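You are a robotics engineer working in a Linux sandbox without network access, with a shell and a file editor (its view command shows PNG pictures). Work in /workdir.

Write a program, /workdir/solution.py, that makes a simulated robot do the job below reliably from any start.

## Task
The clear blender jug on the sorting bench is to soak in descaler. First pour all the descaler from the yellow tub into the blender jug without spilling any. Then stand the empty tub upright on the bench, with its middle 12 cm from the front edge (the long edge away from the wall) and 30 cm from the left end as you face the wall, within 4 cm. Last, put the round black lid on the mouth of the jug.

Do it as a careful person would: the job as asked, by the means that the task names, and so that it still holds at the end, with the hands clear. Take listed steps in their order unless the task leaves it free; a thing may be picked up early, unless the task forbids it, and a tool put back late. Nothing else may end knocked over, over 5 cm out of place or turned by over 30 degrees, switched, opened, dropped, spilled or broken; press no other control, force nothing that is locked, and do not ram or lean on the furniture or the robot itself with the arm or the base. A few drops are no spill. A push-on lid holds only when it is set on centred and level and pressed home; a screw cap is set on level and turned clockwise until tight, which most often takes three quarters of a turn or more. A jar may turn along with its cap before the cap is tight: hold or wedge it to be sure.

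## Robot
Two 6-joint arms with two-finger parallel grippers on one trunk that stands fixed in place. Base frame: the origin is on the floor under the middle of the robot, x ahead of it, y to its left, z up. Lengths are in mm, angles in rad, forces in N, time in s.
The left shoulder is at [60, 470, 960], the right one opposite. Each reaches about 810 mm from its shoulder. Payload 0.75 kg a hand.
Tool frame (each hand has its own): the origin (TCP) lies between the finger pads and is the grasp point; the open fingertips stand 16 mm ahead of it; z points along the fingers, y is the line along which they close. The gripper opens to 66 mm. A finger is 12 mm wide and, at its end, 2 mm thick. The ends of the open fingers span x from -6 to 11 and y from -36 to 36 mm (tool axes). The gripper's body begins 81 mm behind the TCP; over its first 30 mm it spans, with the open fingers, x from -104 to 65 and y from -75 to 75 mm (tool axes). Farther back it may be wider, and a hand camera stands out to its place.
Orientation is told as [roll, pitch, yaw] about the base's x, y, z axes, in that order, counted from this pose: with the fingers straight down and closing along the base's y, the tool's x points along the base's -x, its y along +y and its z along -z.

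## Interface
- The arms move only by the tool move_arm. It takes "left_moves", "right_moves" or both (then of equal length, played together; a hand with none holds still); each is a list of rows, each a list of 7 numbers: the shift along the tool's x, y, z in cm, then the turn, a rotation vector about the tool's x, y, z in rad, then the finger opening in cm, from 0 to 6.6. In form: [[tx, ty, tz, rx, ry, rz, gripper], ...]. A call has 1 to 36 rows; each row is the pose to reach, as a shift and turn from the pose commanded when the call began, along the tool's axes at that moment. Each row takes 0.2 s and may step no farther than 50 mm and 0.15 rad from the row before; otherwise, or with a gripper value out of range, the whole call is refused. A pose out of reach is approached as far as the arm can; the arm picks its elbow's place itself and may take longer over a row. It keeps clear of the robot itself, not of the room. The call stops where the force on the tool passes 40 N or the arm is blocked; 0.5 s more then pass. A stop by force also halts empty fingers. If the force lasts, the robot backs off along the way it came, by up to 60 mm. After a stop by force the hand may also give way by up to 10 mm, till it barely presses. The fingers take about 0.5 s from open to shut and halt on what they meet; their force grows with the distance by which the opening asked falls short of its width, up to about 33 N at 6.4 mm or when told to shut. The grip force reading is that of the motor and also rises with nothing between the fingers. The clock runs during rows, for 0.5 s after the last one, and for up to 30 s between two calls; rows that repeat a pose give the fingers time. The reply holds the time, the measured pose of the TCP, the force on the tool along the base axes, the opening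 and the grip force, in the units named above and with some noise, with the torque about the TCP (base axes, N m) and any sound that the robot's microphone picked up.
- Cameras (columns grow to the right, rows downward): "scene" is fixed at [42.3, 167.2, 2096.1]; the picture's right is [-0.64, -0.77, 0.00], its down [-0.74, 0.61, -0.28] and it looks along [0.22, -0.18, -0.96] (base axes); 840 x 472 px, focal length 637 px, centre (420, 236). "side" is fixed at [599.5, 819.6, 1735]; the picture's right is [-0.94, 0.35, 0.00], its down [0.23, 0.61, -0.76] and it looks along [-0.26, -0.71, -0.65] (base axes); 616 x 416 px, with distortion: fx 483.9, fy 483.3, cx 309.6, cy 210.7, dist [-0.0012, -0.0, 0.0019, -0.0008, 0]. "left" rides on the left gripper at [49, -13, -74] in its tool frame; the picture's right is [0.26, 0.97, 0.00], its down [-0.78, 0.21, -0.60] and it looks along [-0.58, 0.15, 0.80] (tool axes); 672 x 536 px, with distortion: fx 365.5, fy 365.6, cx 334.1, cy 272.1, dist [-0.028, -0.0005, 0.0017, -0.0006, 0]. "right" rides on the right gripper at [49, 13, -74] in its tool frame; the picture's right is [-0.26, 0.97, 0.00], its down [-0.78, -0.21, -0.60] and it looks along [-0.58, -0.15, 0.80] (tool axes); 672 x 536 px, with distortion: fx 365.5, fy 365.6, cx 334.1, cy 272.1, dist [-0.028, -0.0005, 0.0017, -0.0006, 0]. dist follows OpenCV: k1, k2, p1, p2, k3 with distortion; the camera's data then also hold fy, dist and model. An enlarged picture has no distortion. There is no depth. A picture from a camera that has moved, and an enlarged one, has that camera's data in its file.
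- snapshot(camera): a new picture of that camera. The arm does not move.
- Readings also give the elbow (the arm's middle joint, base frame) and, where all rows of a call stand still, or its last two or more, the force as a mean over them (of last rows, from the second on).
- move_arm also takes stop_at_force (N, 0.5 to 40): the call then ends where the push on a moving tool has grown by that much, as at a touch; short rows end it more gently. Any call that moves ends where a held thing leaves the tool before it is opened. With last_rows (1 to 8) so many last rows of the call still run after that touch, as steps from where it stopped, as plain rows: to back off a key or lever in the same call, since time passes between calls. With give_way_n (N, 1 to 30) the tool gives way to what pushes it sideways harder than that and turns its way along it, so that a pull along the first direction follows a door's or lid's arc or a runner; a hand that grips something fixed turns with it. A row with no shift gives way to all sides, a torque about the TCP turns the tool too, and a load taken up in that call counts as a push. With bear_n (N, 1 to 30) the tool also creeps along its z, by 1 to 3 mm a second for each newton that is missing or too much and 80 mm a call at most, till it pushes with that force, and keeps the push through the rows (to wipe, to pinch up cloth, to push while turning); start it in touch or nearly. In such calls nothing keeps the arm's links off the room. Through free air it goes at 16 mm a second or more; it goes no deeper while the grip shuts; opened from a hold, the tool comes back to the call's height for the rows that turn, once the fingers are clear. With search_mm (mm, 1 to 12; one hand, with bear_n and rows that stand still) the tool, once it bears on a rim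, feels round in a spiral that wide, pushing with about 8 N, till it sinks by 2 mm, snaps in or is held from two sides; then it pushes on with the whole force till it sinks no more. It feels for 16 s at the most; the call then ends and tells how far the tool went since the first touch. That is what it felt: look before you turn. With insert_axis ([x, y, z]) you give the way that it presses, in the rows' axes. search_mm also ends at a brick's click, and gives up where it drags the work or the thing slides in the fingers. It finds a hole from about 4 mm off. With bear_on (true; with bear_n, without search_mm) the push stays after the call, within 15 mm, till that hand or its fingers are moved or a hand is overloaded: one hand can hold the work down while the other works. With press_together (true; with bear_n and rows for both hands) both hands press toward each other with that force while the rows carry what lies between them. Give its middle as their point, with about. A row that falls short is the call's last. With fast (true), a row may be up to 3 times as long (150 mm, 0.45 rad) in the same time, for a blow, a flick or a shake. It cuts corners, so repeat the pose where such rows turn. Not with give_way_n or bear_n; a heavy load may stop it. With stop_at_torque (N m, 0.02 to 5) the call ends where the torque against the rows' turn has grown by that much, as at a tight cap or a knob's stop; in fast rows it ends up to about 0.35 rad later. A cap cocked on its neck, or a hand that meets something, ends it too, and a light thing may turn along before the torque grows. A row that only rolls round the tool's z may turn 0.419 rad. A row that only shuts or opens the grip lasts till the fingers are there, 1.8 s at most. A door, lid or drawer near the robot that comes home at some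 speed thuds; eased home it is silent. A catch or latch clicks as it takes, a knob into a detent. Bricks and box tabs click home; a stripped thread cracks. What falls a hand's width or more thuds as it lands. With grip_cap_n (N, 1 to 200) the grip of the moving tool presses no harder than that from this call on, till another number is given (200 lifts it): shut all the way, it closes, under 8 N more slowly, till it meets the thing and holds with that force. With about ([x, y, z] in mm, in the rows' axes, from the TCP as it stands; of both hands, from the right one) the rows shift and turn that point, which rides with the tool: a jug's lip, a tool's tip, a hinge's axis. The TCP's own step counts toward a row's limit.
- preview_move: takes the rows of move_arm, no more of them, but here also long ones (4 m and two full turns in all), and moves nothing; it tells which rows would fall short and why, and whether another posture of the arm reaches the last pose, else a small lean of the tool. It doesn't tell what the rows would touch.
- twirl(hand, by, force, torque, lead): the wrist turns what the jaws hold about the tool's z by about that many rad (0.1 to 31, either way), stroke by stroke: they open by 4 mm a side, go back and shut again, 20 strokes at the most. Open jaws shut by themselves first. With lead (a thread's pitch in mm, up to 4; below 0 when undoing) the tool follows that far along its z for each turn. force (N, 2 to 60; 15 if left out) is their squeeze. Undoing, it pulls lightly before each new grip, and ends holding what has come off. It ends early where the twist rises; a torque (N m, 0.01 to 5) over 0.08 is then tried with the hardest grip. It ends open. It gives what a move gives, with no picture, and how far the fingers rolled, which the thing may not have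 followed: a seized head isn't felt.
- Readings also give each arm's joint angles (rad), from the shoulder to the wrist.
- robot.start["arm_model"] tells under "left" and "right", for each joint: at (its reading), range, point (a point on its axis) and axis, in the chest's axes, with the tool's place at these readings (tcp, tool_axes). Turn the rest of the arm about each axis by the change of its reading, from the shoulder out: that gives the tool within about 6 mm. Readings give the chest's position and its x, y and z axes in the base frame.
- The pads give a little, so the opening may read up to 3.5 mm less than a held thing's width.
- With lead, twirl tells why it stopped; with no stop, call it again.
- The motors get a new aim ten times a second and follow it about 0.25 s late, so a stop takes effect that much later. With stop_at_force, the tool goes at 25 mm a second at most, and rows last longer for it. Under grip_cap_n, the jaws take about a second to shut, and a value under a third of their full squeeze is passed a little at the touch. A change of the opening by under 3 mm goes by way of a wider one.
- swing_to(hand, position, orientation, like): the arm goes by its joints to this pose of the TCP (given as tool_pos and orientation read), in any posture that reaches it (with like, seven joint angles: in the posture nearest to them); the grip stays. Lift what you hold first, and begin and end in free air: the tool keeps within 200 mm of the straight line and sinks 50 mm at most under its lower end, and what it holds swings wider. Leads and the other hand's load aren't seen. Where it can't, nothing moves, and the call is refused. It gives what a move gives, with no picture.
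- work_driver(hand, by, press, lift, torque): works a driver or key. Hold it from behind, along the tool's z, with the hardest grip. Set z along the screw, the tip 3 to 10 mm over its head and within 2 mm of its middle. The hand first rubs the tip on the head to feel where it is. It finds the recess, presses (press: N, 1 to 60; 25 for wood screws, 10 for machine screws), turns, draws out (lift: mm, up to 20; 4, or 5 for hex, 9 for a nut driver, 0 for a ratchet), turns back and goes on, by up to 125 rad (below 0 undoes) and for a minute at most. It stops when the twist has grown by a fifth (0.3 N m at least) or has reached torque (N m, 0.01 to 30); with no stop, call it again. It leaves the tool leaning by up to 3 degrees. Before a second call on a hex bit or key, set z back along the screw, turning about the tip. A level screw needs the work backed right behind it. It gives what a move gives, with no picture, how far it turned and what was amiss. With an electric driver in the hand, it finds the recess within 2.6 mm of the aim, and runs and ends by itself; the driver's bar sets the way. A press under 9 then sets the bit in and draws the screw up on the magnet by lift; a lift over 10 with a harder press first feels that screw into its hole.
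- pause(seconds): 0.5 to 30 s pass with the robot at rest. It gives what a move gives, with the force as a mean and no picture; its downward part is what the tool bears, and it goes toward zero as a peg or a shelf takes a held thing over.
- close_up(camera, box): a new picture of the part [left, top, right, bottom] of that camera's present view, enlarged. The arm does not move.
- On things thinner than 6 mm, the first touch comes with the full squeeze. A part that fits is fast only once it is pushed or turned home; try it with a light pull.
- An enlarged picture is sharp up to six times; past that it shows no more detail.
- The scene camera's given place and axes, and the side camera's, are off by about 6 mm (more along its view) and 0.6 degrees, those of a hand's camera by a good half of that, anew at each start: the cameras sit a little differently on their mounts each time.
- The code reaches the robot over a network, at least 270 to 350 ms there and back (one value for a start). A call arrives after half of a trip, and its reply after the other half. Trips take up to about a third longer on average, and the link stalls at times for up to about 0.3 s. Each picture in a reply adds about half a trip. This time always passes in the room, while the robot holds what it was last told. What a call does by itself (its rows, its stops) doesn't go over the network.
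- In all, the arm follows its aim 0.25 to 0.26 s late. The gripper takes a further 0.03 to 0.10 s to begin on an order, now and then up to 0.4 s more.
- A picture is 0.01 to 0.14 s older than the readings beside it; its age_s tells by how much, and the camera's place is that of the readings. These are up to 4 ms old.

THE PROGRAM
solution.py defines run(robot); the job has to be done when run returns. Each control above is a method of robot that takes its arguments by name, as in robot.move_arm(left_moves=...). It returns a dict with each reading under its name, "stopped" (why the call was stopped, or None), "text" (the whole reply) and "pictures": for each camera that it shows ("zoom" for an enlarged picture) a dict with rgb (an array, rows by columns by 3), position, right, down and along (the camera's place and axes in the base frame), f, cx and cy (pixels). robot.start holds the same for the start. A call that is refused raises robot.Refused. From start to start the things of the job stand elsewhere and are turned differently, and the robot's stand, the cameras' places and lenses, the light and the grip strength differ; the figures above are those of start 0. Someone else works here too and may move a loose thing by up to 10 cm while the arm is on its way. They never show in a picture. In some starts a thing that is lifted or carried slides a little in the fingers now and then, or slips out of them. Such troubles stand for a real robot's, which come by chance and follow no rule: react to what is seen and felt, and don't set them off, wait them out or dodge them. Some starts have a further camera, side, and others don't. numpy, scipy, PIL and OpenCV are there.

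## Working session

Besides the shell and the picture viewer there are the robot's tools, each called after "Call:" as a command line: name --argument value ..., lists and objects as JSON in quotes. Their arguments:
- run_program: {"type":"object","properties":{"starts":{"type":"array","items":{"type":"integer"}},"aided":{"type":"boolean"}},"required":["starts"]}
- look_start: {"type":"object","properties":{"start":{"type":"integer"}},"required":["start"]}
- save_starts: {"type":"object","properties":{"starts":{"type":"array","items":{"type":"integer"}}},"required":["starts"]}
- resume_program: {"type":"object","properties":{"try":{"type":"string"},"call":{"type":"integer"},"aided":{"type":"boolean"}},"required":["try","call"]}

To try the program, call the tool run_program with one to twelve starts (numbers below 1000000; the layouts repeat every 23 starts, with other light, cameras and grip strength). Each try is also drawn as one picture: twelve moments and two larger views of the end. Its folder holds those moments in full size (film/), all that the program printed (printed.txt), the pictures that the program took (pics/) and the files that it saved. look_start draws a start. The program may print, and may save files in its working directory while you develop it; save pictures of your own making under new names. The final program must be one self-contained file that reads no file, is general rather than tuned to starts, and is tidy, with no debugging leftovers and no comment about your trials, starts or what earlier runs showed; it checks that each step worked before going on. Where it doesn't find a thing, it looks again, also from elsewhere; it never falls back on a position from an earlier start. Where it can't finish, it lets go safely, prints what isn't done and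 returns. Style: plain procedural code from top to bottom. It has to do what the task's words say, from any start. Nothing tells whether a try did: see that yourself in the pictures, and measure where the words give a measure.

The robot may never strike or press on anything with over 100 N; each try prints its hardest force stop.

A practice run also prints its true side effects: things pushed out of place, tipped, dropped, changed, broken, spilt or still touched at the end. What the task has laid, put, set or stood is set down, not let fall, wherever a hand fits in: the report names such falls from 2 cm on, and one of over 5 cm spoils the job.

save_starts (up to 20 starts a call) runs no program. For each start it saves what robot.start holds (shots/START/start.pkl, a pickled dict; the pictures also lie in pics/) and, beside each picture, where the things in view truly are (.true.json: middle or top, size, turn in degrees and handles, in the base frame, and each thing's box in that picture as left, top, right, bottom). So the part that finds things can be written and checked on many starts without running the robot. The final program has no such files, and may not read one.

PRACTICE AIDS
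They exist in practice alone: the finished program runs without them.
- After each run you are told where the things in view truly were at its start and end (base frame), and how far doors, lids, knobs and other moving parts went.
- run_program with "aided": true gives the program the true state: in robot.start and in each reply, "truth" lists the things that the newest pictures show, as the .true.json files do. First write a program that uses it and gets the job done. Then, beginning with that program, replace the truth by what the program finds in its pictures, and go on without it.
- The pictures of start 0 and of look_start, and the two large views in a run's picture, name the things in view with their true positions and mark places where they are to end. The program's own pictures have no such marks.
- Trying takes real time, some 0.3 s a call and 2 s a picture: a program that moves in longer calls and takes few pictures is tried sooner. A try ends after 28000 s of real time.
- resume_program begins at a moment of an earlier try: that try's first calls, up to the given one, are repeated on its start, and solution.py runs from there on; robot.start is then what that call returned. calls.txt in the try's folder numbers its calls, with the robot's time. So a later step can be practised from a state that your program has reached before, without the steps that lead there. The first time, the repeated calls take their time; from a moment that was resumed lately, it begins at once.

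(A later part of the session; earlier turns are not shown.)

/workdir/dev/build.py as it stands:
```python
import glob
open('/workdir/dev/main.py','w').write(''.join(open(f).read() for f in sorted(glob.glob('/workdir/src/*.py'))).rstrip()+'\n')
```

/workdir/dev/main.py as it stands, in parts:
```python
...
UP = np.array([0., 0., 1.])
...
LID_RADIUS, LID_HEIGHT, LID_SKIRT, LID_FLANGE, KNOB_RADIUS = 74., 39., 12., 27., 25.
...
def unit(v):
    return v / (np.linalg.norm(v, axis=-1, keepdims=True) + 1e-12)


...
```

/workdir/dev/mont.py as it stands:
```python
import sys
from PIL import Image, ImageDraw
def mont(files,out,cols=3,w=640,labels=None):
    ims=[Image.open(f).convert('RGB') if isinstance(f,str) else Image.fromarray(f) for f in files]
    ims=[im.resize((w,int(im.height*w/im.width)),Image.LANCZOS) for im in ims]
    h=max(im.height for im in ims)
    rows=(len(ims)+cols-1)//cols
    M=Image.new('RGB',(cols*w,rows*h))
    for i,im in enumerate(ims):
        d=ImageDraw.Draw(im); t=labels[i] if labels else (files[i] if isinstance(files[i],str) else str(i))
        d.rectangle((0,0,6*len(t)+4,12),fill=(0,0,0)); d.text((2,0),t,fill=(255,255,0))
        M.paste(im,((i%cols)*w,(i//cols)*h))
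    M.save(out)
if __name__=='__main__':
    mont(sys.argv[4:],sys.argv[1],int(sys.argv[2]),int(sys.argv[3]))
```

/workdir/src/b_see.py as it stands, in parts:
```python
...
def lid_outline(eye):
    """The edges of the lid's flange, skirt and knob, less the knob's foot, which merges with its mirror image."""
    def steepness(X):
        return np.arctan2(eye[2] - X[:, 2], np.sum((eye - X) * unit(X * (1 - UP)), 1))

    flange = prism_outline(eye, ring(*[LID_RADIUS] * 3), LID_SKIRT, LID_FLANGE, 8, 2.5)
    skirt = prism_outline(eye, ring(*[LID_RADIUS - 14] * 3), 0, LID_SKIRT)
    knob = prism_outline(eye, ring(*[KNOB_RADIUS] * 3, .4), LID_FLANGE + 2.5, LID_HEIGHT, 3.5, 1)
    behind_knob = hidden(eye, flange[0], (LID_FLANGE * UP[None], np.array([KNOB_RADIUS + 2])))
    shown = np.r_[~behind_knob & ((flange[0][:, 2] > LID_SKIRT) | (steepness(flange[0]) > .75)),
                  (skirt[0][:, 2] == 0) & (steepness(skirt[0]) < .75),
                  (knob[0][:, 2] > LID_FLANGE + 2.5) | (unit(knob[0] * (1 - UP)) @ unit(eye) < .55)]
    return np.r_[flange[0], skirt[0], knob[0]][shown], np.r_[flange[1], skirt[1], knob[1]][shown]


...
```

```bash
cd /workdir && ls runs | tail -3 && grep -v '^   #' runs/017_start1/log.txt | cut -c1-165 | grep -v 'survey \(bench\|scale\)'
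```

```text
015_start6
016_start6
017_start1
 fit #0 fingers hand q 1.00 n 108 d [ 1.7  1.6 -2.9] [-0.2 -0.   0.2] at [  1.7   1.6 100.1] tilt 0.2 
 fit #0 fingers hand q 1.00 n 109 d [-5.7  0.1  1.3] [-0.1  0.   0.1] at [ -5.7   0.1 104.3] tilt 0.1 
== pour_descaler #0
== go_home #0
 fit #2 tub scene q 0.99 n 187 d [-2.9  2.3 -0. ] [-0.  0.  2.] at [ 320.7 -177.7  900. ] tilt 0.0 TRUE [ 336. -175.  900.] yaw 11.0 tilt 0
 fit #3 cone scene q 1.00 n 54 d [-4.1 -4.9  0. ] [-0. -0.  0.] at [348.9  57.2 963. ] tilt 0.0 TRUE [363.2  59.4 963. ] yaw -158.0 tilt 0
 fit #3 rim scene q 0.99 n 112 d [ 2.7  0.1 -0. ] [ 0. -0. -0.] at [351.5  57.2 963. ] tilt 0.0 TRUE [363.2  59.4 963. ] yaw -158.0 tilt 0
 fit #4 lid scene q 0.66 n 240 d [ 5.5 -0.1  0. ] [-0.  0.  0.] at [617.  -18.6 879.5] tilt 0.0 TRUE [631. -14. 879.] yaw -91.0 tilt 0
survey tub [ 320.7 -177.7  860. ] yaw 10 TRUE [ 336. -175.  900.] yaw 11.0 tilt 0
survey jug [351.5  57.2 860. ] yaw -156 TRUE [363.2  59.4 963. ] yaw -158.0 tilt 0
survey lid [617.  -18.6 860. ] yaw 0 TRUE [631. -14. 879.] yaw -91.0 tilt 0
choose tub 66 (0.6, 'right', array([ 8. , 48.6, 68. ]), 'lean 55', 'up', array([ 279.7,  131.3, 1104.2]))
== pick_up #4
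== travel #4
 fit #8 tub scene q 1.00 n 171 d [0.1 0.  0. ] [-0.   0.   0.1] at [ 320.8 -177.7  900. ] tilt 0.0 TRUE [ 336. -175.  900.] yaw 11.0 tilt 0
 fit #9 tub hand q 0.99 n 115 d [ 10.7  -6.2 -10. ] [-0.2  1.7 -0.5] at [ 331.5 -183.9  890. ] tilt 1.7 TRUE [ 336. -175.  900.] yaw 11.0 tilt 0
sight tub [ 336.8 -182.5  893.4] TRUE [ 336. -175.  900.] yaw 11.0 tilt 0 bias [ 0.2  1.7 -0.4]
== travel #9
 fit #13 tub hand q 1.00 n 139 d [ 3.7 -2.2  2.9] [ 0.1 -0.1 -1.1] at [ 340.5 -184.6  896.4] tilt 0.2 TRUE [ 336. -175.  900.] yaw 11.0 tilt 0
sight tub [ 341.2 -183.9  896.4] TRUE [ 336. -175.  900.] yaw 11.0 tilt 0 bias [ 1.   1.6 -1.1]
 fit #16 tub hand q 1.00 n 138 d [ 0.1 -0.1  0.2] [-0.1 -0.  -0.1] at [ 341.2 -184.1  896.6] tilt 0.1 TRUE [ 336. -175.  900.] yaw 11.0 tilt 0
sight tub [ 341.3 -184.   896.5] TRUE [ 336. -175.  900.] yaw 11.0 tilt 0 bias [ 1.1  1.6 -1.1]
 fit #18 tub hand q 1.00 n 126 d [ 0.2 -0.5  0.1] [ 0.   0.  -0.1] at [ 341.6 -184.5  896.6] tilt 0.0 TRUE [ 336. -175.  900.] yaw 11.0 tilt 0
sight tub [ 341.6 -184.5  896.6] TRUE [ 336. -175.  900.] yaw 11.0 tilt 0 bias [ 1.2  1.6 -1.2]
 fit #21 tub hand q 0.99 n 76 d [ 0.2 -0.8 -0.1] [-0.2 -0.   0.2] at [-27.9  48.2   8.3] tilt 124.8 TRUE [ 336. -174.  900.] yaw 10.0 tilt 0
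check_hold True: held tub [ 341.5 -183.7  896.9] tilt 0.0 TRUE [ 336. -174.  900.] yaw 10.0 tilt 0 bias [ 1.2  1.6 -1.2] shift [16.  -4.8  0. ]
 fit #24 tub hand q 0.99 n 78 d [-0.3 -0.1  0.7] [0.  0.1 0.1] at [-28.2  48.2   8.9] tilt 124.9 TRUE [ 337. -174.  930.] yaw 10.0 tilt 0
check_hold True: held tub [ 341.5 -183.   926.4] tilt 0.3 TRUE [ 337. -174.  930.] yaw 10.0 tilt 0 bias [ 1.2  1.6 -1.2] shift [16.  -4.8  0. ]
 fit #25 tub scene q 1.00 n 87 d [-2.8  1.   0.2] [0.2 0.2 0. ] at [ 338.8 -182.   926.5] tilt 0.5 TRUE [ 337. -174.  931.] yaw 10.0 tilt 0
align_scene True: held tub [ 341.5 -183.   926.4] tilt 0.3 TRUE [ 337. -174.  931.] yaw 10.0 tilt 0 bias [ 1.2  1.6 -1.2] shift [18.8 -5.8  0. ]
== aim_tub #25
pour rating 0.55
== carry #25
 fit #31 tub hand q 1.00 n 78 d [-0.1 -0.2  0.3] [-0.  -0.1  0.1] at [-28.3  48.    9.2] tilt 124.8 TRUE [ 213.  149. 1156.] yaw 103.0 tilt 13
check_hold True: held tub [ 215.2  148.7 1159.8] tilt 14.8 TRUE [ 213.  149. 1156.] yaw 103.0 tilt 13 bias [ 1.2  1.6 -1.2] shift [18.8 -5.8  0. ]
 fit #32 tub scene q 1.00 n 100 d [ 6.3 -5.5  0.8] [-1.6 -1.5 -2.3] at [ 221.5  143.2 1160.6] tilt 12.6 TRUE [ 213.  149. 1156.] yaw 103.0 tilt 13
align_scene True: held tub [ 215.2  148.7 1159.8] tilt 14.8 TRUE [ 213.  149. 1156.] yaw 103.0 tilt 13 bias [ 1.2  1.6 -1.2] shift [12.5 -0.3  0. ]
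== jug_has_stayed #32
 fit #33 cone scene q 1.00 n 48 d [-2.6 -0.  -0. ] [ 0. -0.  0.] at [361.4  56.9 963. ] tilt 0.0 TRUE [363.2  59.4 963. ] yaw -158.0 tilt 0
 fit #33 rim scene q 0.99 n 112 d [ 2.6 -0.  -0. ] [-0. -0. -0.] at [364.   56.9 963. ] tilt 0.0 TRUE [363.2  59.4 963. ] yaw -158.0 tilt 0
== tip #34
 fit #36 tub hand q 0.99 n 78 d [-0.   0.2  0.6] [-0. -0.  0.] at [-28.3  48.2   9.8] tilt 124.8 TRUE [ 300.  106. 1152.] yaw 99.0 tilt 33
check_hold True: held tub [ 303.6  104.9 1161.4] tilt 34.9 TRUE [ 300.  106. 1152.] yaw 99.0 tilt 33 bias [ 1.2  1.6 -1.2] shift [12.5 -0.3  0. ]
 fit #37 tub scene q 0.72 n 151 d [-0.1 -2.6  1. ] [-2.3  0.  -1.4] at [ 303.5  102.3 1162.4] tilt 33.8 TRUE [ 300.  105. 1152.] yaw 99.0 tilt 33
 fit #37 tub scene q 0.67 n 154 d [-2.  -1.9  0.6] [-4.5 -6.6 -2.8] at [ 301.5  103.1 1161.9] tilt 26.9 TRUE [ 300.  105. 1152.] yaw 99.0 tilt 33
align_scene True: held tub [ 303.6  104.9 1161.4] tilt 34.9 TRUE [ 300.  105. 1152.] yaw 99.0 tilt 33 bias [ 1.2  1.6 -1.2] shift [12.6  2.3  0. ]
== jug_has_stayed #37
== empty_tub #38
== tip #38
 fit #43 tub hand q 0.91 n 78 d [ 0.1 -0.  -1.4] [-0.  -0.1 -0.1] at [-28.2  48.1   8.4] tilt 124.7 TRUE [ 343.   83. 1167.] yaw 51.0 tilt 101
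check_hold True: held tub [ 356.2   76.5 1178.4] tilt 104.1 TRUE [ 343.   83. 1167.] yaw 51.0 tilt 101 bias [ 1.2  1.6 -1.2] shift [12.6  2.3  0. ]
 fit #44 tub scene q 0.55 n 158 d [-12.7   5.5   0.4] [-2.  -3.   1.3] at [ 343.6   82.  1178.8] tilt 100.5 TRUE [ 343.   83. 1167.] yaw 51.0 tilt 101
 fit #44 tub scene q 0.64 n 161 d [-12.8   6.2  -1.3] [-4.6 -2.4  1.4] at [ 343.5   82.6 1177. ] tilt 99.7 TRUE [ 343.   83. 1167.] yaw 51.0 tilt 101
align_scene True: held tub [ 356.2   76.5 1178.4] tilt 104.1 TRUE [ 343.   83. 1167.] yaw 51.0 tilt 101 bias [ 1.2  1.6 -1.2] shift [25.3 -3.2  0. ]
== tip #47
 fit #50 tub hand q 1.00 n 77 d [ 0.2 -0.1 -0.1] [-0. -0.  0.] at [-28.   48.    8.3] tilt 124.6 TRUE [ 299.  110. 1141.] yaw 102.0 tilt 12
check_hold True: held tub [ 301.3  109.2 1145.8] tilt 14.5 TRUE [ 299.  110. 1141.] yaw 102.0 tilt 12 bias [ 1.2  1.6 -1.2] shift [25.3 -3.2  0. ]
liquid False
== stand_tub #51
== put_down #51
== carry #51
 fit #57 tub hand q 0.99 n 79 d [-0.4  0.   0.5] [0.  0.1 0. ] at [-28.4  48.1   8.8] tilt 124.7 TRUE [ 350. -138.  940.] yaw 21.0 tilt 2
check_hold True: held tub [ 356.2 -145.8  937.1] tilt 2.0 TRUE [ 350. -138.  940.] yaw 21.0 tilt 2 bias [ 1.2  1.6 -1.2] shift [25.3 -3.2  0. ]
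 fit #58 tub scene q 1.00 n 91 d [5.3 1.4 0. ] [-0.7 -0.   0.1] at [ 361.5 -144.4  937.1] tilt 1.3 TRUE [ 350. -138.  940.] yaw 21.0 tilt 2
align_scene True: held tub [ 356.2 -145.8  937.1] tilt 2.0 TRUE [ 350. -138.  940.] yaw 21.0 tilt 2 bias [ 1.2  1.6 -1.2] shift [20.  -4.7  0. ]
== lower #60
lowered True: held tub [ 360.  -153.2  897.1] tilt 0.5 TRUE [ 353. -145.  900.] yaw 21.0 tilt 0 bias [ 1.2  1.6 -1.2] shift [20.  -4.7  0. ]
== let_go #71
== go_home #76
== travel #76
 fit #81 tub scene q 1.00 n 182 d [-3.3  1.7  0. ] [-0.   0.   0.6] at [ 358.  -152.2  900. ] tilt 0.0 TRUE [ 353. -145.  900.] yaw 21.0 tilt 0
survey tub [ 358.  -152.2  860. ] yaw 21 TRUE [ 353. -145.  900.] yaw 21.0 tilt 0
survey jug [371.5  52.5 860. ] yaw -156 TRUE [363.2  59.4 963. ] yaw -158.0 tilt 0
survey lid [637.  -23.2 860. ] yaw 0 TRUE [631. -14. 879.] yaw -91.0 tilt 0
== cover_jug #81
== go_home #81
 fit #83 cone scene q 1.00 n 55 d [-3.4 -5.   0. ] [-0. -0. -0.] at [369.5  52.4 963. ] tilt 0.0 TRUE [363.2  59.4 963. ] yaw -158.0 tilt 0
 fit #83 rim scene q 0.99 n 112 d [ 2.1  0.1 -0. ] [ 0. -0.  0.] at [371.5  52.5 963. ] tilt 0.0 TRUE [363.2  59.4 963. ] yaw -158.0 tilt 0
 fit #84 lid scene q 0.65 n 240 d [ 5.5 -0.1  0. ] [-0.  0.  0.] at [637.  -23.2 879.5] tilt 0.0 TRUE [631. -14. 879.] yaw -91.0 tilt 0
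survey tub [ 358.  -152.2  860. ] yaw 21 TRUE [ 353. -145.  900.] yaw 21.0 tilt 0
survey jug [371.5  52.5 860. ] yaw -156 TRUE [363.2  59.4 963. ] yaw -158.0 tilt 0
survey lid [637.  -23.2 860. ] yaw 0 TRUE [631. -14. 879.] yaw -91.0 tilt 0
choose lid 30 (0.73, 'right', array([-7.4, -0. , 46.5]), 'lean 60', 'dn', array([ 371.5,   52.5, 1083. ]))
== pick_up #84
== travel #84
 fit #87 lid scene q 0.73 n 246 d [-0.2  0.7  0. ] [0. 0. 0.] at [636.8 -22.5 879.5] tilt 0.0 TRUE [631. -14. 879.] yaw -91.0 tilt 0
 fit #88 lid hand q 0.85 n 147 d [-9.3 10.9 -1.9] [1.3 1.2 0. ] at [627.7 -12.3 877.6] tilt 1.7 TRUE [631. -14. 879.] yaw -91.0 tilt 0
sight lid [630.9 -15.8 876.7] TRUE [631. -14. 879.] yaw -91.0 tilt 0 bias [ 1.5  0.2 -0.9]
== travel #88
 fit #93 lid hand q 0.72 n 145 d [ 6.7 -4.4  3.4] [0.2 0.5 0. ] at [637.5 -20.3 880.1] tilt 0.5 TRUE [631. -14. 879.] yaw -91.0 tilt 0
sight lid [638.1 -20.5 880.4] TRUE [631. -14. 879.] yaw -91.0 tilt 0 bias [ 1.7  0.1 -1.3]
 fit #95 lid hand q 0.72 n 168 d [-1.3  0.2 -0.1] [-0.4  0.3  0. ] at [636.7 -20.3 880.3] tilt 0.5 TRUE [631. -14. 879.] yaw -91.0 tilt 0
sight lid [637.  -20.  880.5] TRUE [631. -14. 879.] yaw -91.0 tilt 0 bias [ 1.7 -0.4 -1.3]
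 fit #97 lid hand q 0.69 n 159 d [ 0.2 -0.1 -1. ] [-0.1  0.1 -0. ] at [637.1 -20.1 879.5] tilt 0.2 TRUE [631. -14. 879.] yaw -91.0 tilt 0
sight lid [637.2 -20.  879.5] TRUE [631. -14. 879.] yaw -91.0 tilt 0 bias [ 1.7 -0.6 -1.3]
 fit #100 lid hand q 0.68 n 134 d [-1.  -0.9 -1.1] [ 0.6  0.  -1. ] at [18.9 -0.7 17.9] tilt 120.4 TRUE [632. -14. 880.] yaw -91.0 tilt 0
 fit #100 lid hand q 0.51 n 156 d [-7.7  4.8 11. ] [ 0.9  0.7 -1.5] at [12.2  5.  30. ] tilt 119.7 TRUE [632. -14. 880.] yaw -91.0 tilt 0
check_hold True: held lid [637.6 -20.9 880.9] tilt 1.2 TRUE [632. -14. 880.] yaw -91.0 tilt 0 bias [ 1.7 -0.6 -1.3] shift [14.1  2.   0. ]
 fit #103 lid hand q 0.69 n 120 d [ 0.   0.1 -0.4] [-0. -1.  0.] at [18.9 -0.6 17.5] tilt 121.4 TRUE [630. -13. 903.] yaw -91.0 tilt 1
 fit #103 lid hand q 0.58 n 135 d [-3.5  1.   6.1] [-0.1 -0.4  0.3] at [15.5  0.3 24. ] tilt 120.8 TRUE [630. -13. 903.] yaw -91.0 tilt 1
check_hold True: held lid [635.3 -19.9 903.7] tilt 0.8 TRUE [630. -13. 903.] yaw -91.0 tilt 1 bias [ 1.7 -0.6 -1.3] shift [14.1  2.   0. ]
 fit #104 lid scene q 0.91 n 116 d [-5.8  5.   0.7] [-1.2 -0.6  0.2] at [629.4 -14.9 904.4] tilt 1.8 TRUE [630. -13. 903.] yaw -91.0 tilt 1
align_scene True: held lid [635.3 -19.9 903.7] tilt 0.8 TRUE [630. -13. 903.] yaw -91.0 tilt 1 bias [ 1.7 -0.6 -1.3] shift [19.9 -3.   0. ]
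== aim_lid #104
== carry #104
 fit #107 lid hand q 0.46 n 122 d [1.6 0.2 2. ] [-0.1 -1.9  0.1] at [20.6 -0.4 19.5] tilt 123.3 TRUE [ 445.   12. 1113.] yaw -72.0 tilt 0
 fit #107 lid hand q 0.78 n 128 d [1.3 0.6 1. ] [-0.7 -0.6  1.5] at [20.2  0.  18.5] tilt 122.0 TRUE [ 445.   12. 1113.] yaw -72.0 tilt 0
check_hold True: held lid [ 448.     7.4 1114.3] tilt 0.9 TRUE [ 445.   12. 1113.] yaw -72.0 tilt 0 bias [ 1.7 -0.6 -1.3] shift [19.9 -3.   0. ]
== jug_has_stayed #107
 fit #108 cone scene q 0.98 n 57 d [-2.  -0.2  0. ] [-0. -0.  0.] at [369.4  54.  963. ] tilt 0.0 TRUE [363.2  59.4 963. ] yaw -158.0 tilt 0
 fit #108 rim scene q 1.00 n 64 d [ 1.7  0.3 -0. ] [ 0. -0.  0.] at [371.2  54.3 963. ] tilt 0.0 TRUE [363.2  59.4 963. ] yaw -158.0 tilt 0
 fit #110 lid hand q 0.76 n 122 d [-0.1 -0.1  0.2] [ 0.  0. -0.] at [20.1 -0.1 18.7] tilt 122.0 TRUE [ 365.   61. 1105.] yaw -71.0 tilt 1
 fit #110 lid hand q 0.79 n 120 d [-1.  -0.3  1.2] [0.2 0.2 0.3] at [19.1 -0.3 19.7] tilt 121.8 TRUE [ 365.   61. 1105.] yaw -71.0 tilt 1
check_hold True: held lid [ 369.5   55.4 1105.3] tilt 0.4 TRUE [ 365.   61. 1105.] yaw -71.0 tilt 1 bias [ 1.7 -0.6 -1.3] shift [19.9 -3.   0. ]
 fit #111 lid scene q 0.70 n 123 d [ 4.6  0.2 -0.1] [0.2 0.7 0.1] at [ 374.1   55.6 1105.2] tilt 0.3 TRUE [ 365.   61. 1105.] yaw -71.0 tilt 1
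align_scene True: held lid [ 369.5   55.4 1105.3] tilt 0.4 TRUE [ 365.   61. 1105.] yaw -71.0 tilt 1 bias [ 1.7 -0.6 -1.3] shift [15.2 -3.2  0. ]
 fit #113 lid scene q 0.69 n 123 d [-0.2  0.4 -0.2] [ 0.2  0.6 -0.2] at [ 367.1   55.1 1097.4] tilt 0.3 TRUE [ 363.   60. 1098.] yaw -71.0 tilt 1
align_scene True: held lid [ 367.2   54.7 1097.5] tilt 0.3 TRUE [ 363.   60. 1098.] yaw -71.0 tilt 1 bias [ 1.7 -0.6 -1.3] shift [15.4 -3.6  0. ]
 fit #122 lid scene q 0.65 n 120 d [ 0.3 -0.4 -0.2] [0.2 0.6 0. ] at [ 365.2   52.5 1094.3] tilt 0.9 TRUE [ 361.   58. 1094.] yaw -71.0 tilt 0
align_scene True: held lid [ 364.9   52.9 1094.4] tilt 0.3 TRUE [ 361.   58. 1094.] yaw -71.0 tilt 0 bias [ 1.7 -0.6 -1.3] shift [15.1 -3.2  0. ]
 fit #126 lid scene q 0.66 n 121 d [-0.2  0.1 -0.1] [ 0.1  0.7 -0.1] at [ 366.2   54.3 1090.4] tilt 0.9 TRUE [ 362.   59. 1090.] yaw -71.0 tilt 0
align_scene True: held lid [ 366.3   54.2 1090.5] tilt 0.2 TRUE [ 362.   59. 1090.] yaw -71.0 tilt 0 bias [ 1.7 -0.6 -1.3] shift [15.3 -3.2  0. ]
== seat_lid #126
== lower #126
lowered True: held lid [ 367.3   56.2 1072.1] tilt 0.8 TRUE [ 363.   61. 1072.] yaw -71.0 tilt 0 bias [ 1.7 -0.6 -1.3] shift [15.3 -3.2  0. ]
== let_go #136
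== go_home #140
== travel #140
 fit #143 lid scene q 0.68 n 238 d [-0.1  2.2 -0. ] [-0.2  0.1  0. ] at [ 366.5   56.3 1072.5] tilt 0.2 TRUE [ 363.   61. 1072.] yaw -71.0 tilt 0
== stand_tub #143
== go_home #143
 fit #145 tub scene q 1.00 n 182 d [-3.   1.4 -0. ] [-0.   0.   0.5] at [ 353.3 -150.8  900. ] tilt 0.0 TRUE [ 353. -145.  900.] yaw 21.0 tilt 0
survey tub [ 353.3 -150.8  860. ] yaw 21 TRUE [ 353. -145.  900.] yaw 21.0 tilt 0
survey jug [366.6  54.1 860. ] yaw -156 TRUE [363.2  59.4 963. ] yaw -158.0 tilt 0
survey lid [ 366.5   56.2 1053. ] yaw 0 TRUE [ 363.   61. 1072.] yaw -71.0 tilt 0
```

View /workdir/runs/017_start1/film.png

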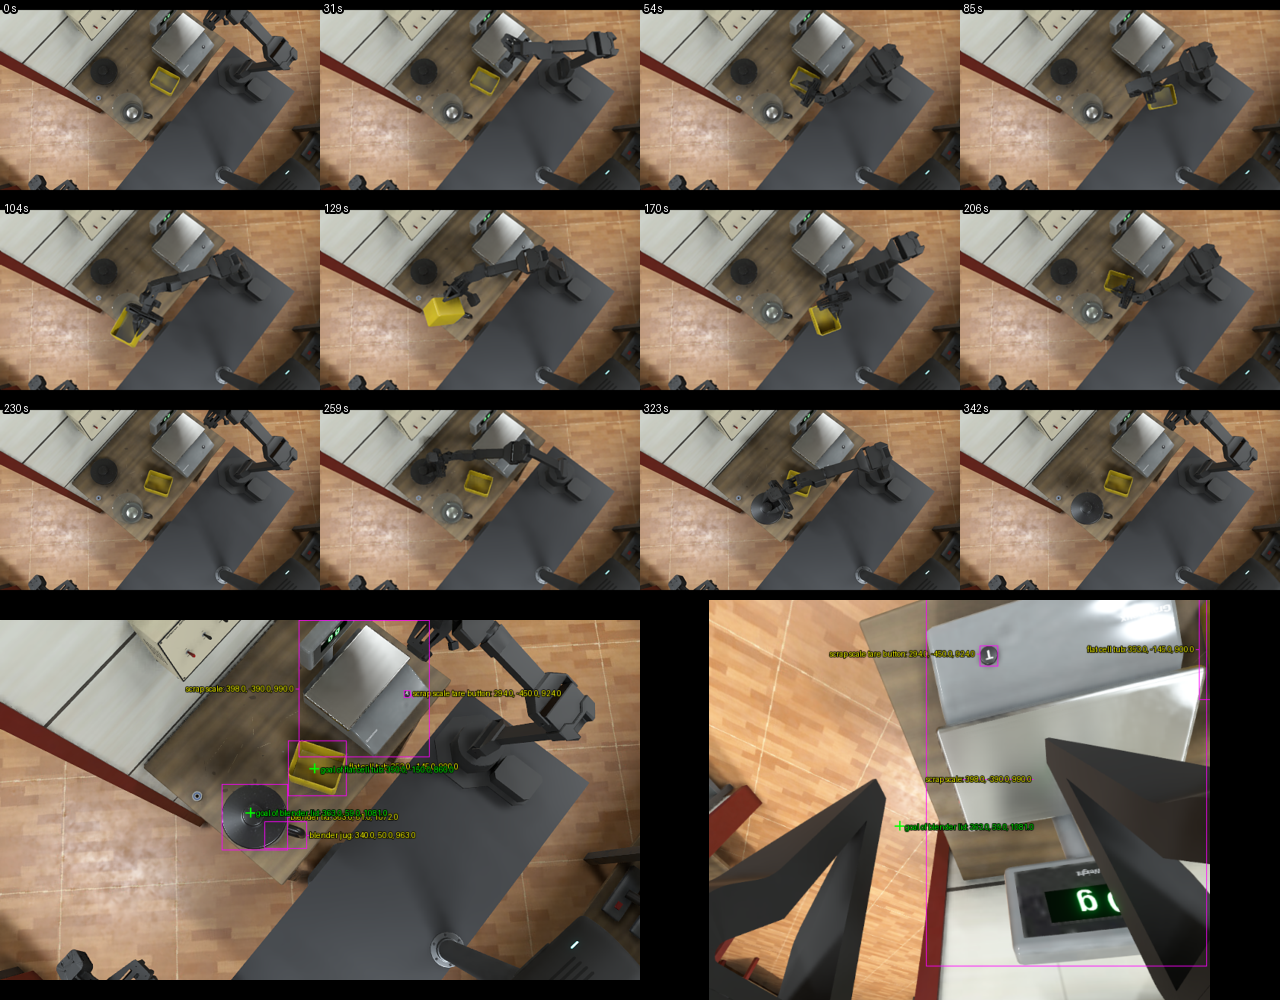

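```bash
cd /workdir && R=runs/017_start1; python3 dev/mont.py out/m1.png 3 620 $R/fit004_lid.jpg $R/fit111_lid.jpg $R/fit143_lid.jpg $R/fit095_lid.jpg $R/fit103_lid.jpg $R/fit044_tub.jpg
```

```text
(no output)
```

View /workdir/out/m1.png

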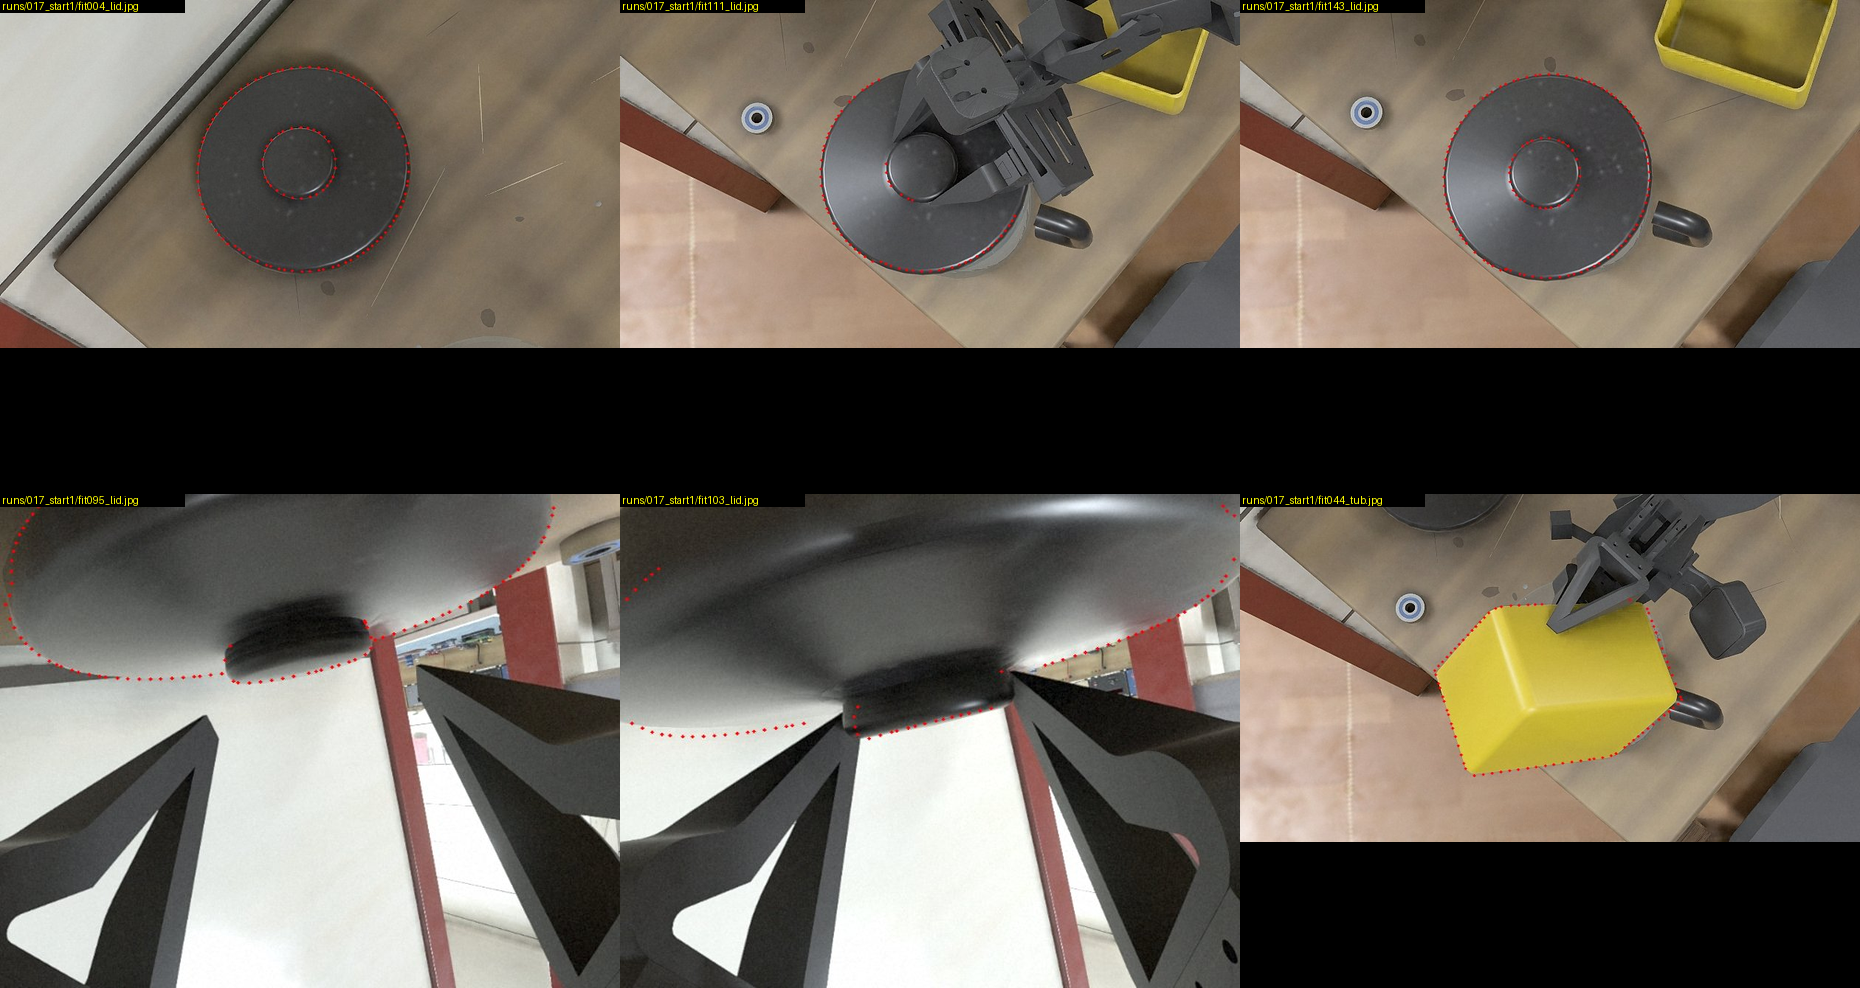

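```bash
cd /workdir && python3 - <<'E'
def sub(f,a,b):
    s=open(f).read(); assert s.count(a)==1,(f,a,s.count(a)); open(f,'w').write(s.replace(a,b))
sub('src/b_see.py','''    """The edges of the lid's flange, skirt and knob, less the knob's foot, which merges with its mirror image."""''',
'''    """The edges of the lid's flange and skirt and, from near by, of its knob, whose foot merges with its mirror image."""''')
sub('src/b_see.py','''                  (knob[0][:, 2] > LID_FLANGE + 2.5) | (unit(knob[0] * (1 - UP)) @ unit(eye) < .55)]''',
'''                  ((knob[0][:, 2] > LID_FLANGE + 2.5) | (unit(knob[0] * (1 - UP)) @ unit(eye) < .55)) & (eye[2] < 500)]''')
E
python3 dev/build.py; cat > dev/lg.sh <<'E'
#!/bin/bash
# short log
for r in "$@"; do echo "=== $r"; grep -h 'PRINT\|^choose\|rating\|^lowered\|^liquid\|False\|None\|== clear\|== empty\|stop\|blocked' runs/$r*/log.txt | cut -c1-170; done
E
chmod +x dev/lg.sh; dev/lg.sh 017; python3 -c "
import sys; sys.path.insert(0,'dev'); import main as M, numpy as np
print(len(M.lid_outline(np.array([300,0,1100.]))[0]), len(M.lid_outline(np.array([100,0,200.]))[0]))"
```

```text
=== 017
choose tub 66 (0.6, 'right', array([ 8. , 48.6, 68. ]), 'lean 55', 'up', array([ 279.7,  131.3, 1104.2]))
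pour rating 0.55
== empty_tub #38
liquid False
lowered True: held tub [ 360.  -153.2  897.1] tilt 0.5 TRUE [ 353. -145.  900.] yaw 21.0 tilt 0 bias [ 1.2  1.6 -1.2] shift [20.  -4.7  0. ]
choose lid 30 (0.73, 'right', array([-7.4, -0. , 46.5]), 'lean 60', 'dn', array([ 371.5,   52.5, 1083. ]))
lowered True: held lid [ 367.3   56.2 1072.1] tilt 0.8 TRUE [ 363.   61. 1072.] yaw -71.0 tilt 0 bias [ 1.7 -0.6 -1.3] shift [15.3 -3.2  0. ]
607 1021
```

Call:
run_program --starts '[2,3,4,5,7,8]' --aided true

```text
start 2: the program ran to its end; ended at 468 s after 205 calls; force stops 0; side effects: none; picture: runs/018_start2/film.png
truly, at the start (base frame, mm): flat cell tub middle [476.0, -200.0, 900.0], turned 0.0 degrees; blender jug middle [449.0, -4.0, 963.0], turned -56.0 degrees; sorting bench top [530.0, -270.0, 860.0], turned -90.0 degrees; blender lid middle [653.0, -109.0, 879.0], turned 173.0 degrees; scrap scale tare button middle [327.0, -500.0, 924.0], slid to -0.0 (shut 0.0, open 2.0); scrap scale middle [431.0, -440.0, 990.0], turned -90.0 degrees
truly, at the end (base frame, mm): flat cell tub middle [407.0, -201.0, 900.0], turned 0.0 degrees; blender jug middle [449.0, -4.0, 963.0], turned -56.0 degrees; sorting bench top [530.0, -270.0, 860.0], turned -90.0 degrees; blender lid middle [435.0, 17.0, 1072.0], turned -177.0 degrees; scrap scale tare button middle [327.0, -500.0, 924.0], slid to -0.0 (shut 0.0, open 2.0); scrap scale middle [431.0, -440.0, 990.0], turned -90.0 degrees
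truly, parts that move: scrap scale tare button slides from 0 (shut) to 2 (open) mm: -0 at the start, -0 to -0 on the way, -0 at the end; breaker board desk switch turns from 0 (shut) to 44 (open) degrees: 44 at the start, 44 to 44 on the way, 44 at the end; breaker board main switch turns from 0 (shut) to 44 (open) degrees: 44 at the start, 44 to 44 on the way, 44 at the end
Trouble: the right arm stopped: stopped in row 6 (right hand): the held thing left the tool; the commanded pose is now the measured one.
Trouble: cannot find the jug.
Trouble: cannot find the jug.
Trouble: cannot find the jug.
Trouble: cannot find the jug.
Trouble: cannot find the jug.
Trouble: cannot find the jug.
Trouble: cannot find the jug.
Not done: put the lid on the jug.
Not done: leave the tub on its spot.
real 1292 s, calls 205

start 3: the program ran to its end; ended at 461 s after 235 calls; force stops 0; side effects: none; picture: runs/018_start3/film.png
truly, at the start (base frame, mm): flat cell tub middle [543.0, -93.0, 900.0], turned 0.0 degrees; blender jug middle [415.0, 78.0, 963.0], turned -1.0 degrees; sorting bench top [707.0, -28.0, 860.0], turned -45.0 degrees; blender lid middle [715.0, 197.0, 879.0], turned -158.0 degrees; ball bearing middle [482.0, 219.0, 864.0], turned 39.0 degrees
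truly, at the end (base frame, mm): flat cell tub middle [551.0, -61.0, 900.0], turned -23.0 degrees; blender jug middle [415.0, 78.0, 963.0], turned -2.0 degrees; sorting bench top [707.0, -28.0, 860.0], turned -45.0 degrees; blender lid middle [389.0, 78.0, 1072.0], turned -142.0 degrees; ball bearing middle [482.0, 219.0, 864.0], turned 39.0 degrees
truly, parts that move: scrap scale tare button slides from 0 (shut) to 2 (open) mm: -0 at the start, -0 to -0 on the way, -0 at the end; breaker board main switch turns from 0 (shut) to 44 (open) degrees: 44 at the start, 44 to 44 on the way, 44 at the end; breaker board desk switch turns from 0 (shut) to 44 (open) degrees: 44 at the start, 44 to 44 on the way, 44 at the end; breaker board video switch turns from 0 (shut) to 44 (open) degrees: 44 at the start, 44 to 44 on the way, 44 at the end; breaker board motors switch turns from 0 (shut) to 44 (open) degrees: 44 at the start, 44 to 44 on the way, 44 at the end; breaker board test switch turns from 0 (shut) to 44 (open) degrees: 44 at the start, 44 to 44 on the way, 44 at the end; breaker board till switch turns from 0 (shut) to 44 (open) degrees: 44 at the start, 44 to 44 on the way, 44 at the end
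Trouble: this grip does not reach the jug.
Trouble: the left arm stopped: stopped in row 1 (left hand): the held thing left the tool; the commanded pose is now the measured one.
real 1333 s, calls 235

start 4: the program ran to its end; ended at 294 s after 149 calls; force stops 0; side effects: none; picture: runs/018_start4/film.png
truly, at the start (base frame, mm): flat cell tub middle [291.0, -97.0, 900.0], turned 33.0 degrees; blender jug middle [359.0, 114.0, 963.0], turned -53.0 degrees; sorting bench top [480.0, -170.0, 860.0], turned -90.0 degrees; blender lid middle [614.0, -91.0, 879.0], turned -60.0 degrees; scrap scale tare button middle [264.0, -400.0, 924.0], slid to -0.0 (shut 0.0, open 2.0); scrap scale middle [368.0, -340.0, 990.0], turned -90.0 degrees
truly, at the end (base frame, mm): flat cell tub middle [348.0, -114.0, 900.0], turned 39.0 degrees; blender jug middle [343.0, 46.0, 963.0], turned -62.0 degrees; sorting bench top [480.0, -170.0, 860.0], turned -90.0 degrees; blender lid middle [332.0, 67.0, 1072.0], turned 7.0 degrees; scrap scale tare button middle [264.0, -400.0, 924.0], slid to -0.0 (shut 0.0, open 2.0); scrap scale middle [368.0, -340.0, 990.0], turned -90.0 degrees
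truly, parts that move: scrap scale tare button slides from 0 (shut) to 2 (open) mm: -0 at the start, -0 to -0 on the way, -0 at the end; breaker board till switch turns from 0 (shut) to 44 (open) degrees: 44 at the start, 44 to 44 on the way, 44 at the end; breaker board test switch turns from 0 (shut) to 44 (open) degrees: 44 at the start, 44 to 44 on the way, 44 at the end; workshop light wall switch turns from 0 (shut) to 44 (open) degrees: 44 at the start, 44 to 44 on the way, 44 at the end; breaker board motors switch turns from 0 (shut) to 44 (open) degrees: 44 at the start, 44 to 44 on the way, 44 at the end; breaker board main switch turns from 0 (shut) to 44 (open) degrees: 44 at the start, 44 to 44 on the way, 44 at the end; breaker board desk switch turns from 0 (shut) to 44 (open) degrees: 44 at the start, 44 to 44 on the way, 44 at the end
real 935 s, calls 149

start 5: the program ran to its end; ended at 302 s after 144 calls; force stops 0; side effects: none; picture: runs/018_start5/film.png
truly, at the start (base frame, mm): flat cell tub middle [315.0, -145.0, 900.0], turned -86.0 degrees; blender jug middle [353.0, 59.0, 963.0], turned -64.0 degrees; sorting bench top [480.0, -220.0, 860.0], turned -90.0 degrees; blender lid middle [589.0, -127.0, 879.0], turned 148.0 degrees; scrap scale tare button middle [293.0, -450.0, 924.0], slid to -0.0 (shut 0.0, open 2.0); scrap scale middle [397.0, -390.0, 990.0], turned -90.0 degrees; breaker board till switch middle [646.0, -355.0, 1235.0], turned to 44.0 degrees (shut 0.0, open 44.0); breaker board test switch middle [646.0, -305.0, 1235.0], turned to 44.0 degrees (shut 0.0, open 44.0); breaker board motors switch middle [646.0, -255.0, 1235.0], turned to 44.0 degrees (shut 0.0, open 44.0); workshop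 light wall switch middle [714.0, -550.0, 1245.0], turned to 44.0 degrees (shut 0.0, open 44.0); breaker board video switch middle [646.0, -205.0, 1235.0], turned to 44.0 degrees (shut 0.0, open 44.0)
truly, at the end (base frame, mm): flat cell tub middle [345.0, -149.0, 900.0], turned -71.0 degrees; blender jug middle [353.0, 59.0, 963.0], turned -64.0 degrees; sorting bench top [480.0, -220.0, 860.0], turned -90.0 degrees; blender lid middle [341.0, 81.0, 1072.0], turned -163.0 degrees; scrap scale tare button middle [293.0, -450.0, 924.0], slid to -0.0 (shut 0.0, open 2.0); scrap scale middle [397.0, -390.0, 990.0], turned -90.0 degrees; breaker board till switch middle [646.0, -355.0, 1235.0], turned to 44.0 degrees (shut 0.0, open 44.0); breaker board test switch middle [646.0, -305.0, 1235.0], turned to 44.0 degrees (shut 0.0, open 44.0); breaker board motors switch middle [646.0, -255.0, 1235.0], turned to 44.0 degrees (shut 0.0, open 44.0); workshop light wall switch middle [714.0, -550.0, 1245.0], turned to 44.0 degrees (shut 0.0, open 44.0); breaker board video switch middle [646.0, -205.0, 1235.0], turned to 44.0 degrees (shut 0.0, open 44.0)
truly, parts that move: scrap scale tare button slides from 0 (shut) to 2 (open) mm: -0 at the start, -0 to -0 on the way, -0 at the end; breaker board till switch turns from 0 (shut) to 44 (open) degrees: 44 at the start, 44 to 44 on the way, 44 at the end; breaker board test switch turns from 0 (shut) to 44 (open) degrees: 44 at the start, 44 to 44 on the way, 44 at the end; breaker board motors switch turns from 0 (shut) to 44 (open) degrees: 44 at the start, 44 to 44 on the way, 44 at the end; workshop light wall switch turns from 0 (shut) to 44 (open) degrees: 44 at the start, 44 to 44 on the way, 44 at the end; breaker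 board video switch turns from 0 (shut) to 44 (open) degrees: 44 at the start, 44 to 44 on the way, 44 at the end; breaker board main switch turns from 0 (shut) to 44 (open) degrees: 44 at the start, 44 to 44 on the way, 44 at the end; breaker board desk switch turns from 0 (shut) to 44 (open) degrees: 44 at the start, 44 to 44 on the way, 44 at the end
real 936 s, calls 144

start 7: the program ran to its end; ended at 462 s after 217 calls; force stops 0; side effects: none; picture: runs/018_start7/film.png
truly, at the start (base frame, mm): flat cell tub middle [453.0, -203.0, 900.0], turned 87.0 degrees; blender jug middle [397.0, -4.0, 963.0], turned -48.0 degrees; sorting bench top [530.0, -270.0, 860.0], turned -90.0 degrees; blender lid middle [631.0, -189.0, 879.0], turned 52.0 degrees; scrap scale tare button middle [332.0, -500.0, 924.0], slid to -0.0 (shut 0.0, open 2.0); scrap scale middle [436.0, -440.0, 990.0], turned -90.0 degrees; breaker board test switch middle [696.0, -355.0, 1235.0], turned to 44.0 degrees (shut 0.0, open 44.0); breaker board motors switch middle [696.0, -305.0, 1235.0], turned to 44.0 degrees (shut 0.0, open 44.0)
truly, at the end (base frame, mm): flat cell tub middle [411.0, -201.0, 900.0], turned 40.0 degrees; blender jug middle [397.0, -4.0, 963.0], turned -48.0 degrees; sorting bench top [530.0, -270.0, 860.0], turned -90.0 degrees; blender lid middle [609.0, -238.0, 879.0], turned 53.0 degrees; scrap scale tare button middle [332.0, -500.0, 924.0], slid to -0.0 (shut 0.0, open 2.0); scrap scale middle [436.0, -440.0, 990.0], turned -90.0 degrees; breaker board till switch middle [696.0, -405.0, 1235.0], turned to 44.0 degrees (shut 0.0, open 44.0); breaker board test switch middle [696.0, -355.0, 1235.0], turned to 44.0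 degrees (shut 0.0, open 44.0); breaker board motors switch middle [696.0, -305.0, 1235.0], turned to 44.0 degrees (shut 0.0, open 44.0)
truly, parts that move: scrap scale tare button slides from 0 (shut) to 2 (open) mm: -0 at the start, -0 to -0 on the way, -0 at the end; breaker board test switch turns from 0 (shut) to 44 (open) degrees: 44 at the start, 44 to 44 on the way, 44 at the end; breaker board motors switch turns from 0 (shut) to 44 (open) degrees: 44 at the start, 44 to 44 on the way, 44 at the end; breaker board desk switch turns from 0 (shut) to 44 (open) degrees: 44 at the start, 44 to 44 on the way, 44 at the end; breaker board main switch turns from 0 (shut) to 44 (open) degrees: 44 at the start, 44 to 44 on the way, 44 at the end; breaker board video switch turns from 0 (shut) to 44 (open) degrees: 44 at the start, 44 to 44 on the way, 44 at the end; breaker board till switch turns from 0 (shut) to 44 (open) degrees: 44 at the start, 44 to 44 on the way, 44 at the end
Trouble: cannot find the jug.
Trouble: cannot find the jug.
Trouble: cannot find the jug.
Trouble: cannot find the jug.
Trouble: cannot find the jug.
Trouble: the right camera has lost sight of the lid.
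Trouble: cannot find the jug.
Trouble: cannot find the jug.
Not done: put the lid on the jug.
Not done: leave the tub on its spot.
real 1279 s, calls 217

start 8: the program ran to its end; ended at 274 s after 140 calls; force stops 0; side effects: none; picture: runs/018_start8/film.png
truly, at the start (base frame, mm): flat cell tub middle [324.0, -166.0, 900.0], turned 118.0 degrees; blender jug middle [371.0, 39.0, 963.0], turned -20.0 degrees; sorting bench top [480.0, -220.0, 860.0], turned -90.0 degrees; blender lid middle [618.0, -50.0, 879.0], turned -94.0 degrees; scrap scale tare button middle [287.0, -450.0, 924.0], slid to -0.0 (shut 0.0, open 2.0); scrap scale middle [391.0, -390.0, 990.0], turned -90.0 degrees; breaker board till switch middle [646.0, -355.0, 1235.0], turned to 44.0 degrees (shut 0.0, open 44.0); breaker board test switch middle [646.0, -305.0, 1235.0], turned to 44.0 degrees (shut 0.0, open 44.0); breaker board motors switch middle [646.0, -255.0, 1235.0], turned to 44.0 degrees (shut 0.0, open 44.0); workshop light wall switch middle [714.0, -550.0, 1245.0], turned to 44.0 degrees (shut 0.0, open 44.0); breaker board video switch middle [646.0, -205.0, 1235.0], turned to 44.0 degrees (shut 0.0, open 44.0)
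truly, at the end (base frame, mm): flat cell tub middle [365.0, -157.0, 900.0], turned 121.0 degrees; blender jug middle [372.0, 39.0, 963.0], turned -18.0 degrees; sorting bench top [480.0, -220.0, 860.0], turned -90.0 degrees; blender lid middle [345.0, 47.0, 1072.0], turned -90.0 degrees; scrap scale tare button middle [287.0, -450.0, 924.0], slid to -0.0 (shut 0.0, open 2.0); scrap scale middle [391.0, -390.0, 990.0], turned -90.0 degrees; breaker board till switch middle [646.0, -355.0, 1235.0], turned to 44.0 degrees (shut 0.0, open 44.0); breaker board test switch middle [646.0, -305.0, 1235.0], turned to 44.0 degrees (shut 0.0, open 44.0); breaker board motors switch middle [646.0, -255.0, 1235.0], turned to 44.0 degrees (shut 0.0, open 44.0); workshop light wall switch middle [714.0, -550.0, 1245.0], turned to 44.0 degrees (shut 0.0, open 44.0); breaker board video switch middle [646.0, -205.0, 1235.0], turned to 44.0 degrees (shut 0.0, open 44.0)
truly, parts that move: scrap scale tare button slides from 0 (shut) to 2 (open) mm: -0 at the start, -0 to -0 on the way, -0 at the end; breaker board till switch turns from 0 (shut) to 44 (open) degrees: 44 at the start, 44 to 44 on the way, 44 at the end; breaker board test switch turns from 0 (shut) to 44 (open) degrees: 44 at the start, 44 to 44 on the way, 44 at the end; breaker board motors switch turns from 0 (shut) to 44 (open) degrees: 44 at the start, 44 to 44 on the way, 44 at the end; workshop light wall switch turns from 0 (shut) to 44 (open) degrees: 44 at the start, 44 to 44 on the way, 44 at the end; breaker board video switch turns from 0 (shut) to 44 (open) degrees: 44 at the start, 44 to 44 on the way, 44 at the end; breaker board main switch turns from 0 (shut) to 44 (open) degrees: 44 at the start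, 44 to 44 on the way, 44 at the end; breaker board desk switch turns from 0 (shut) to 44 (open) degrees: 44 at the start, 44 to 44 on the way, 44 at the end
real 900 s, calls 140
```

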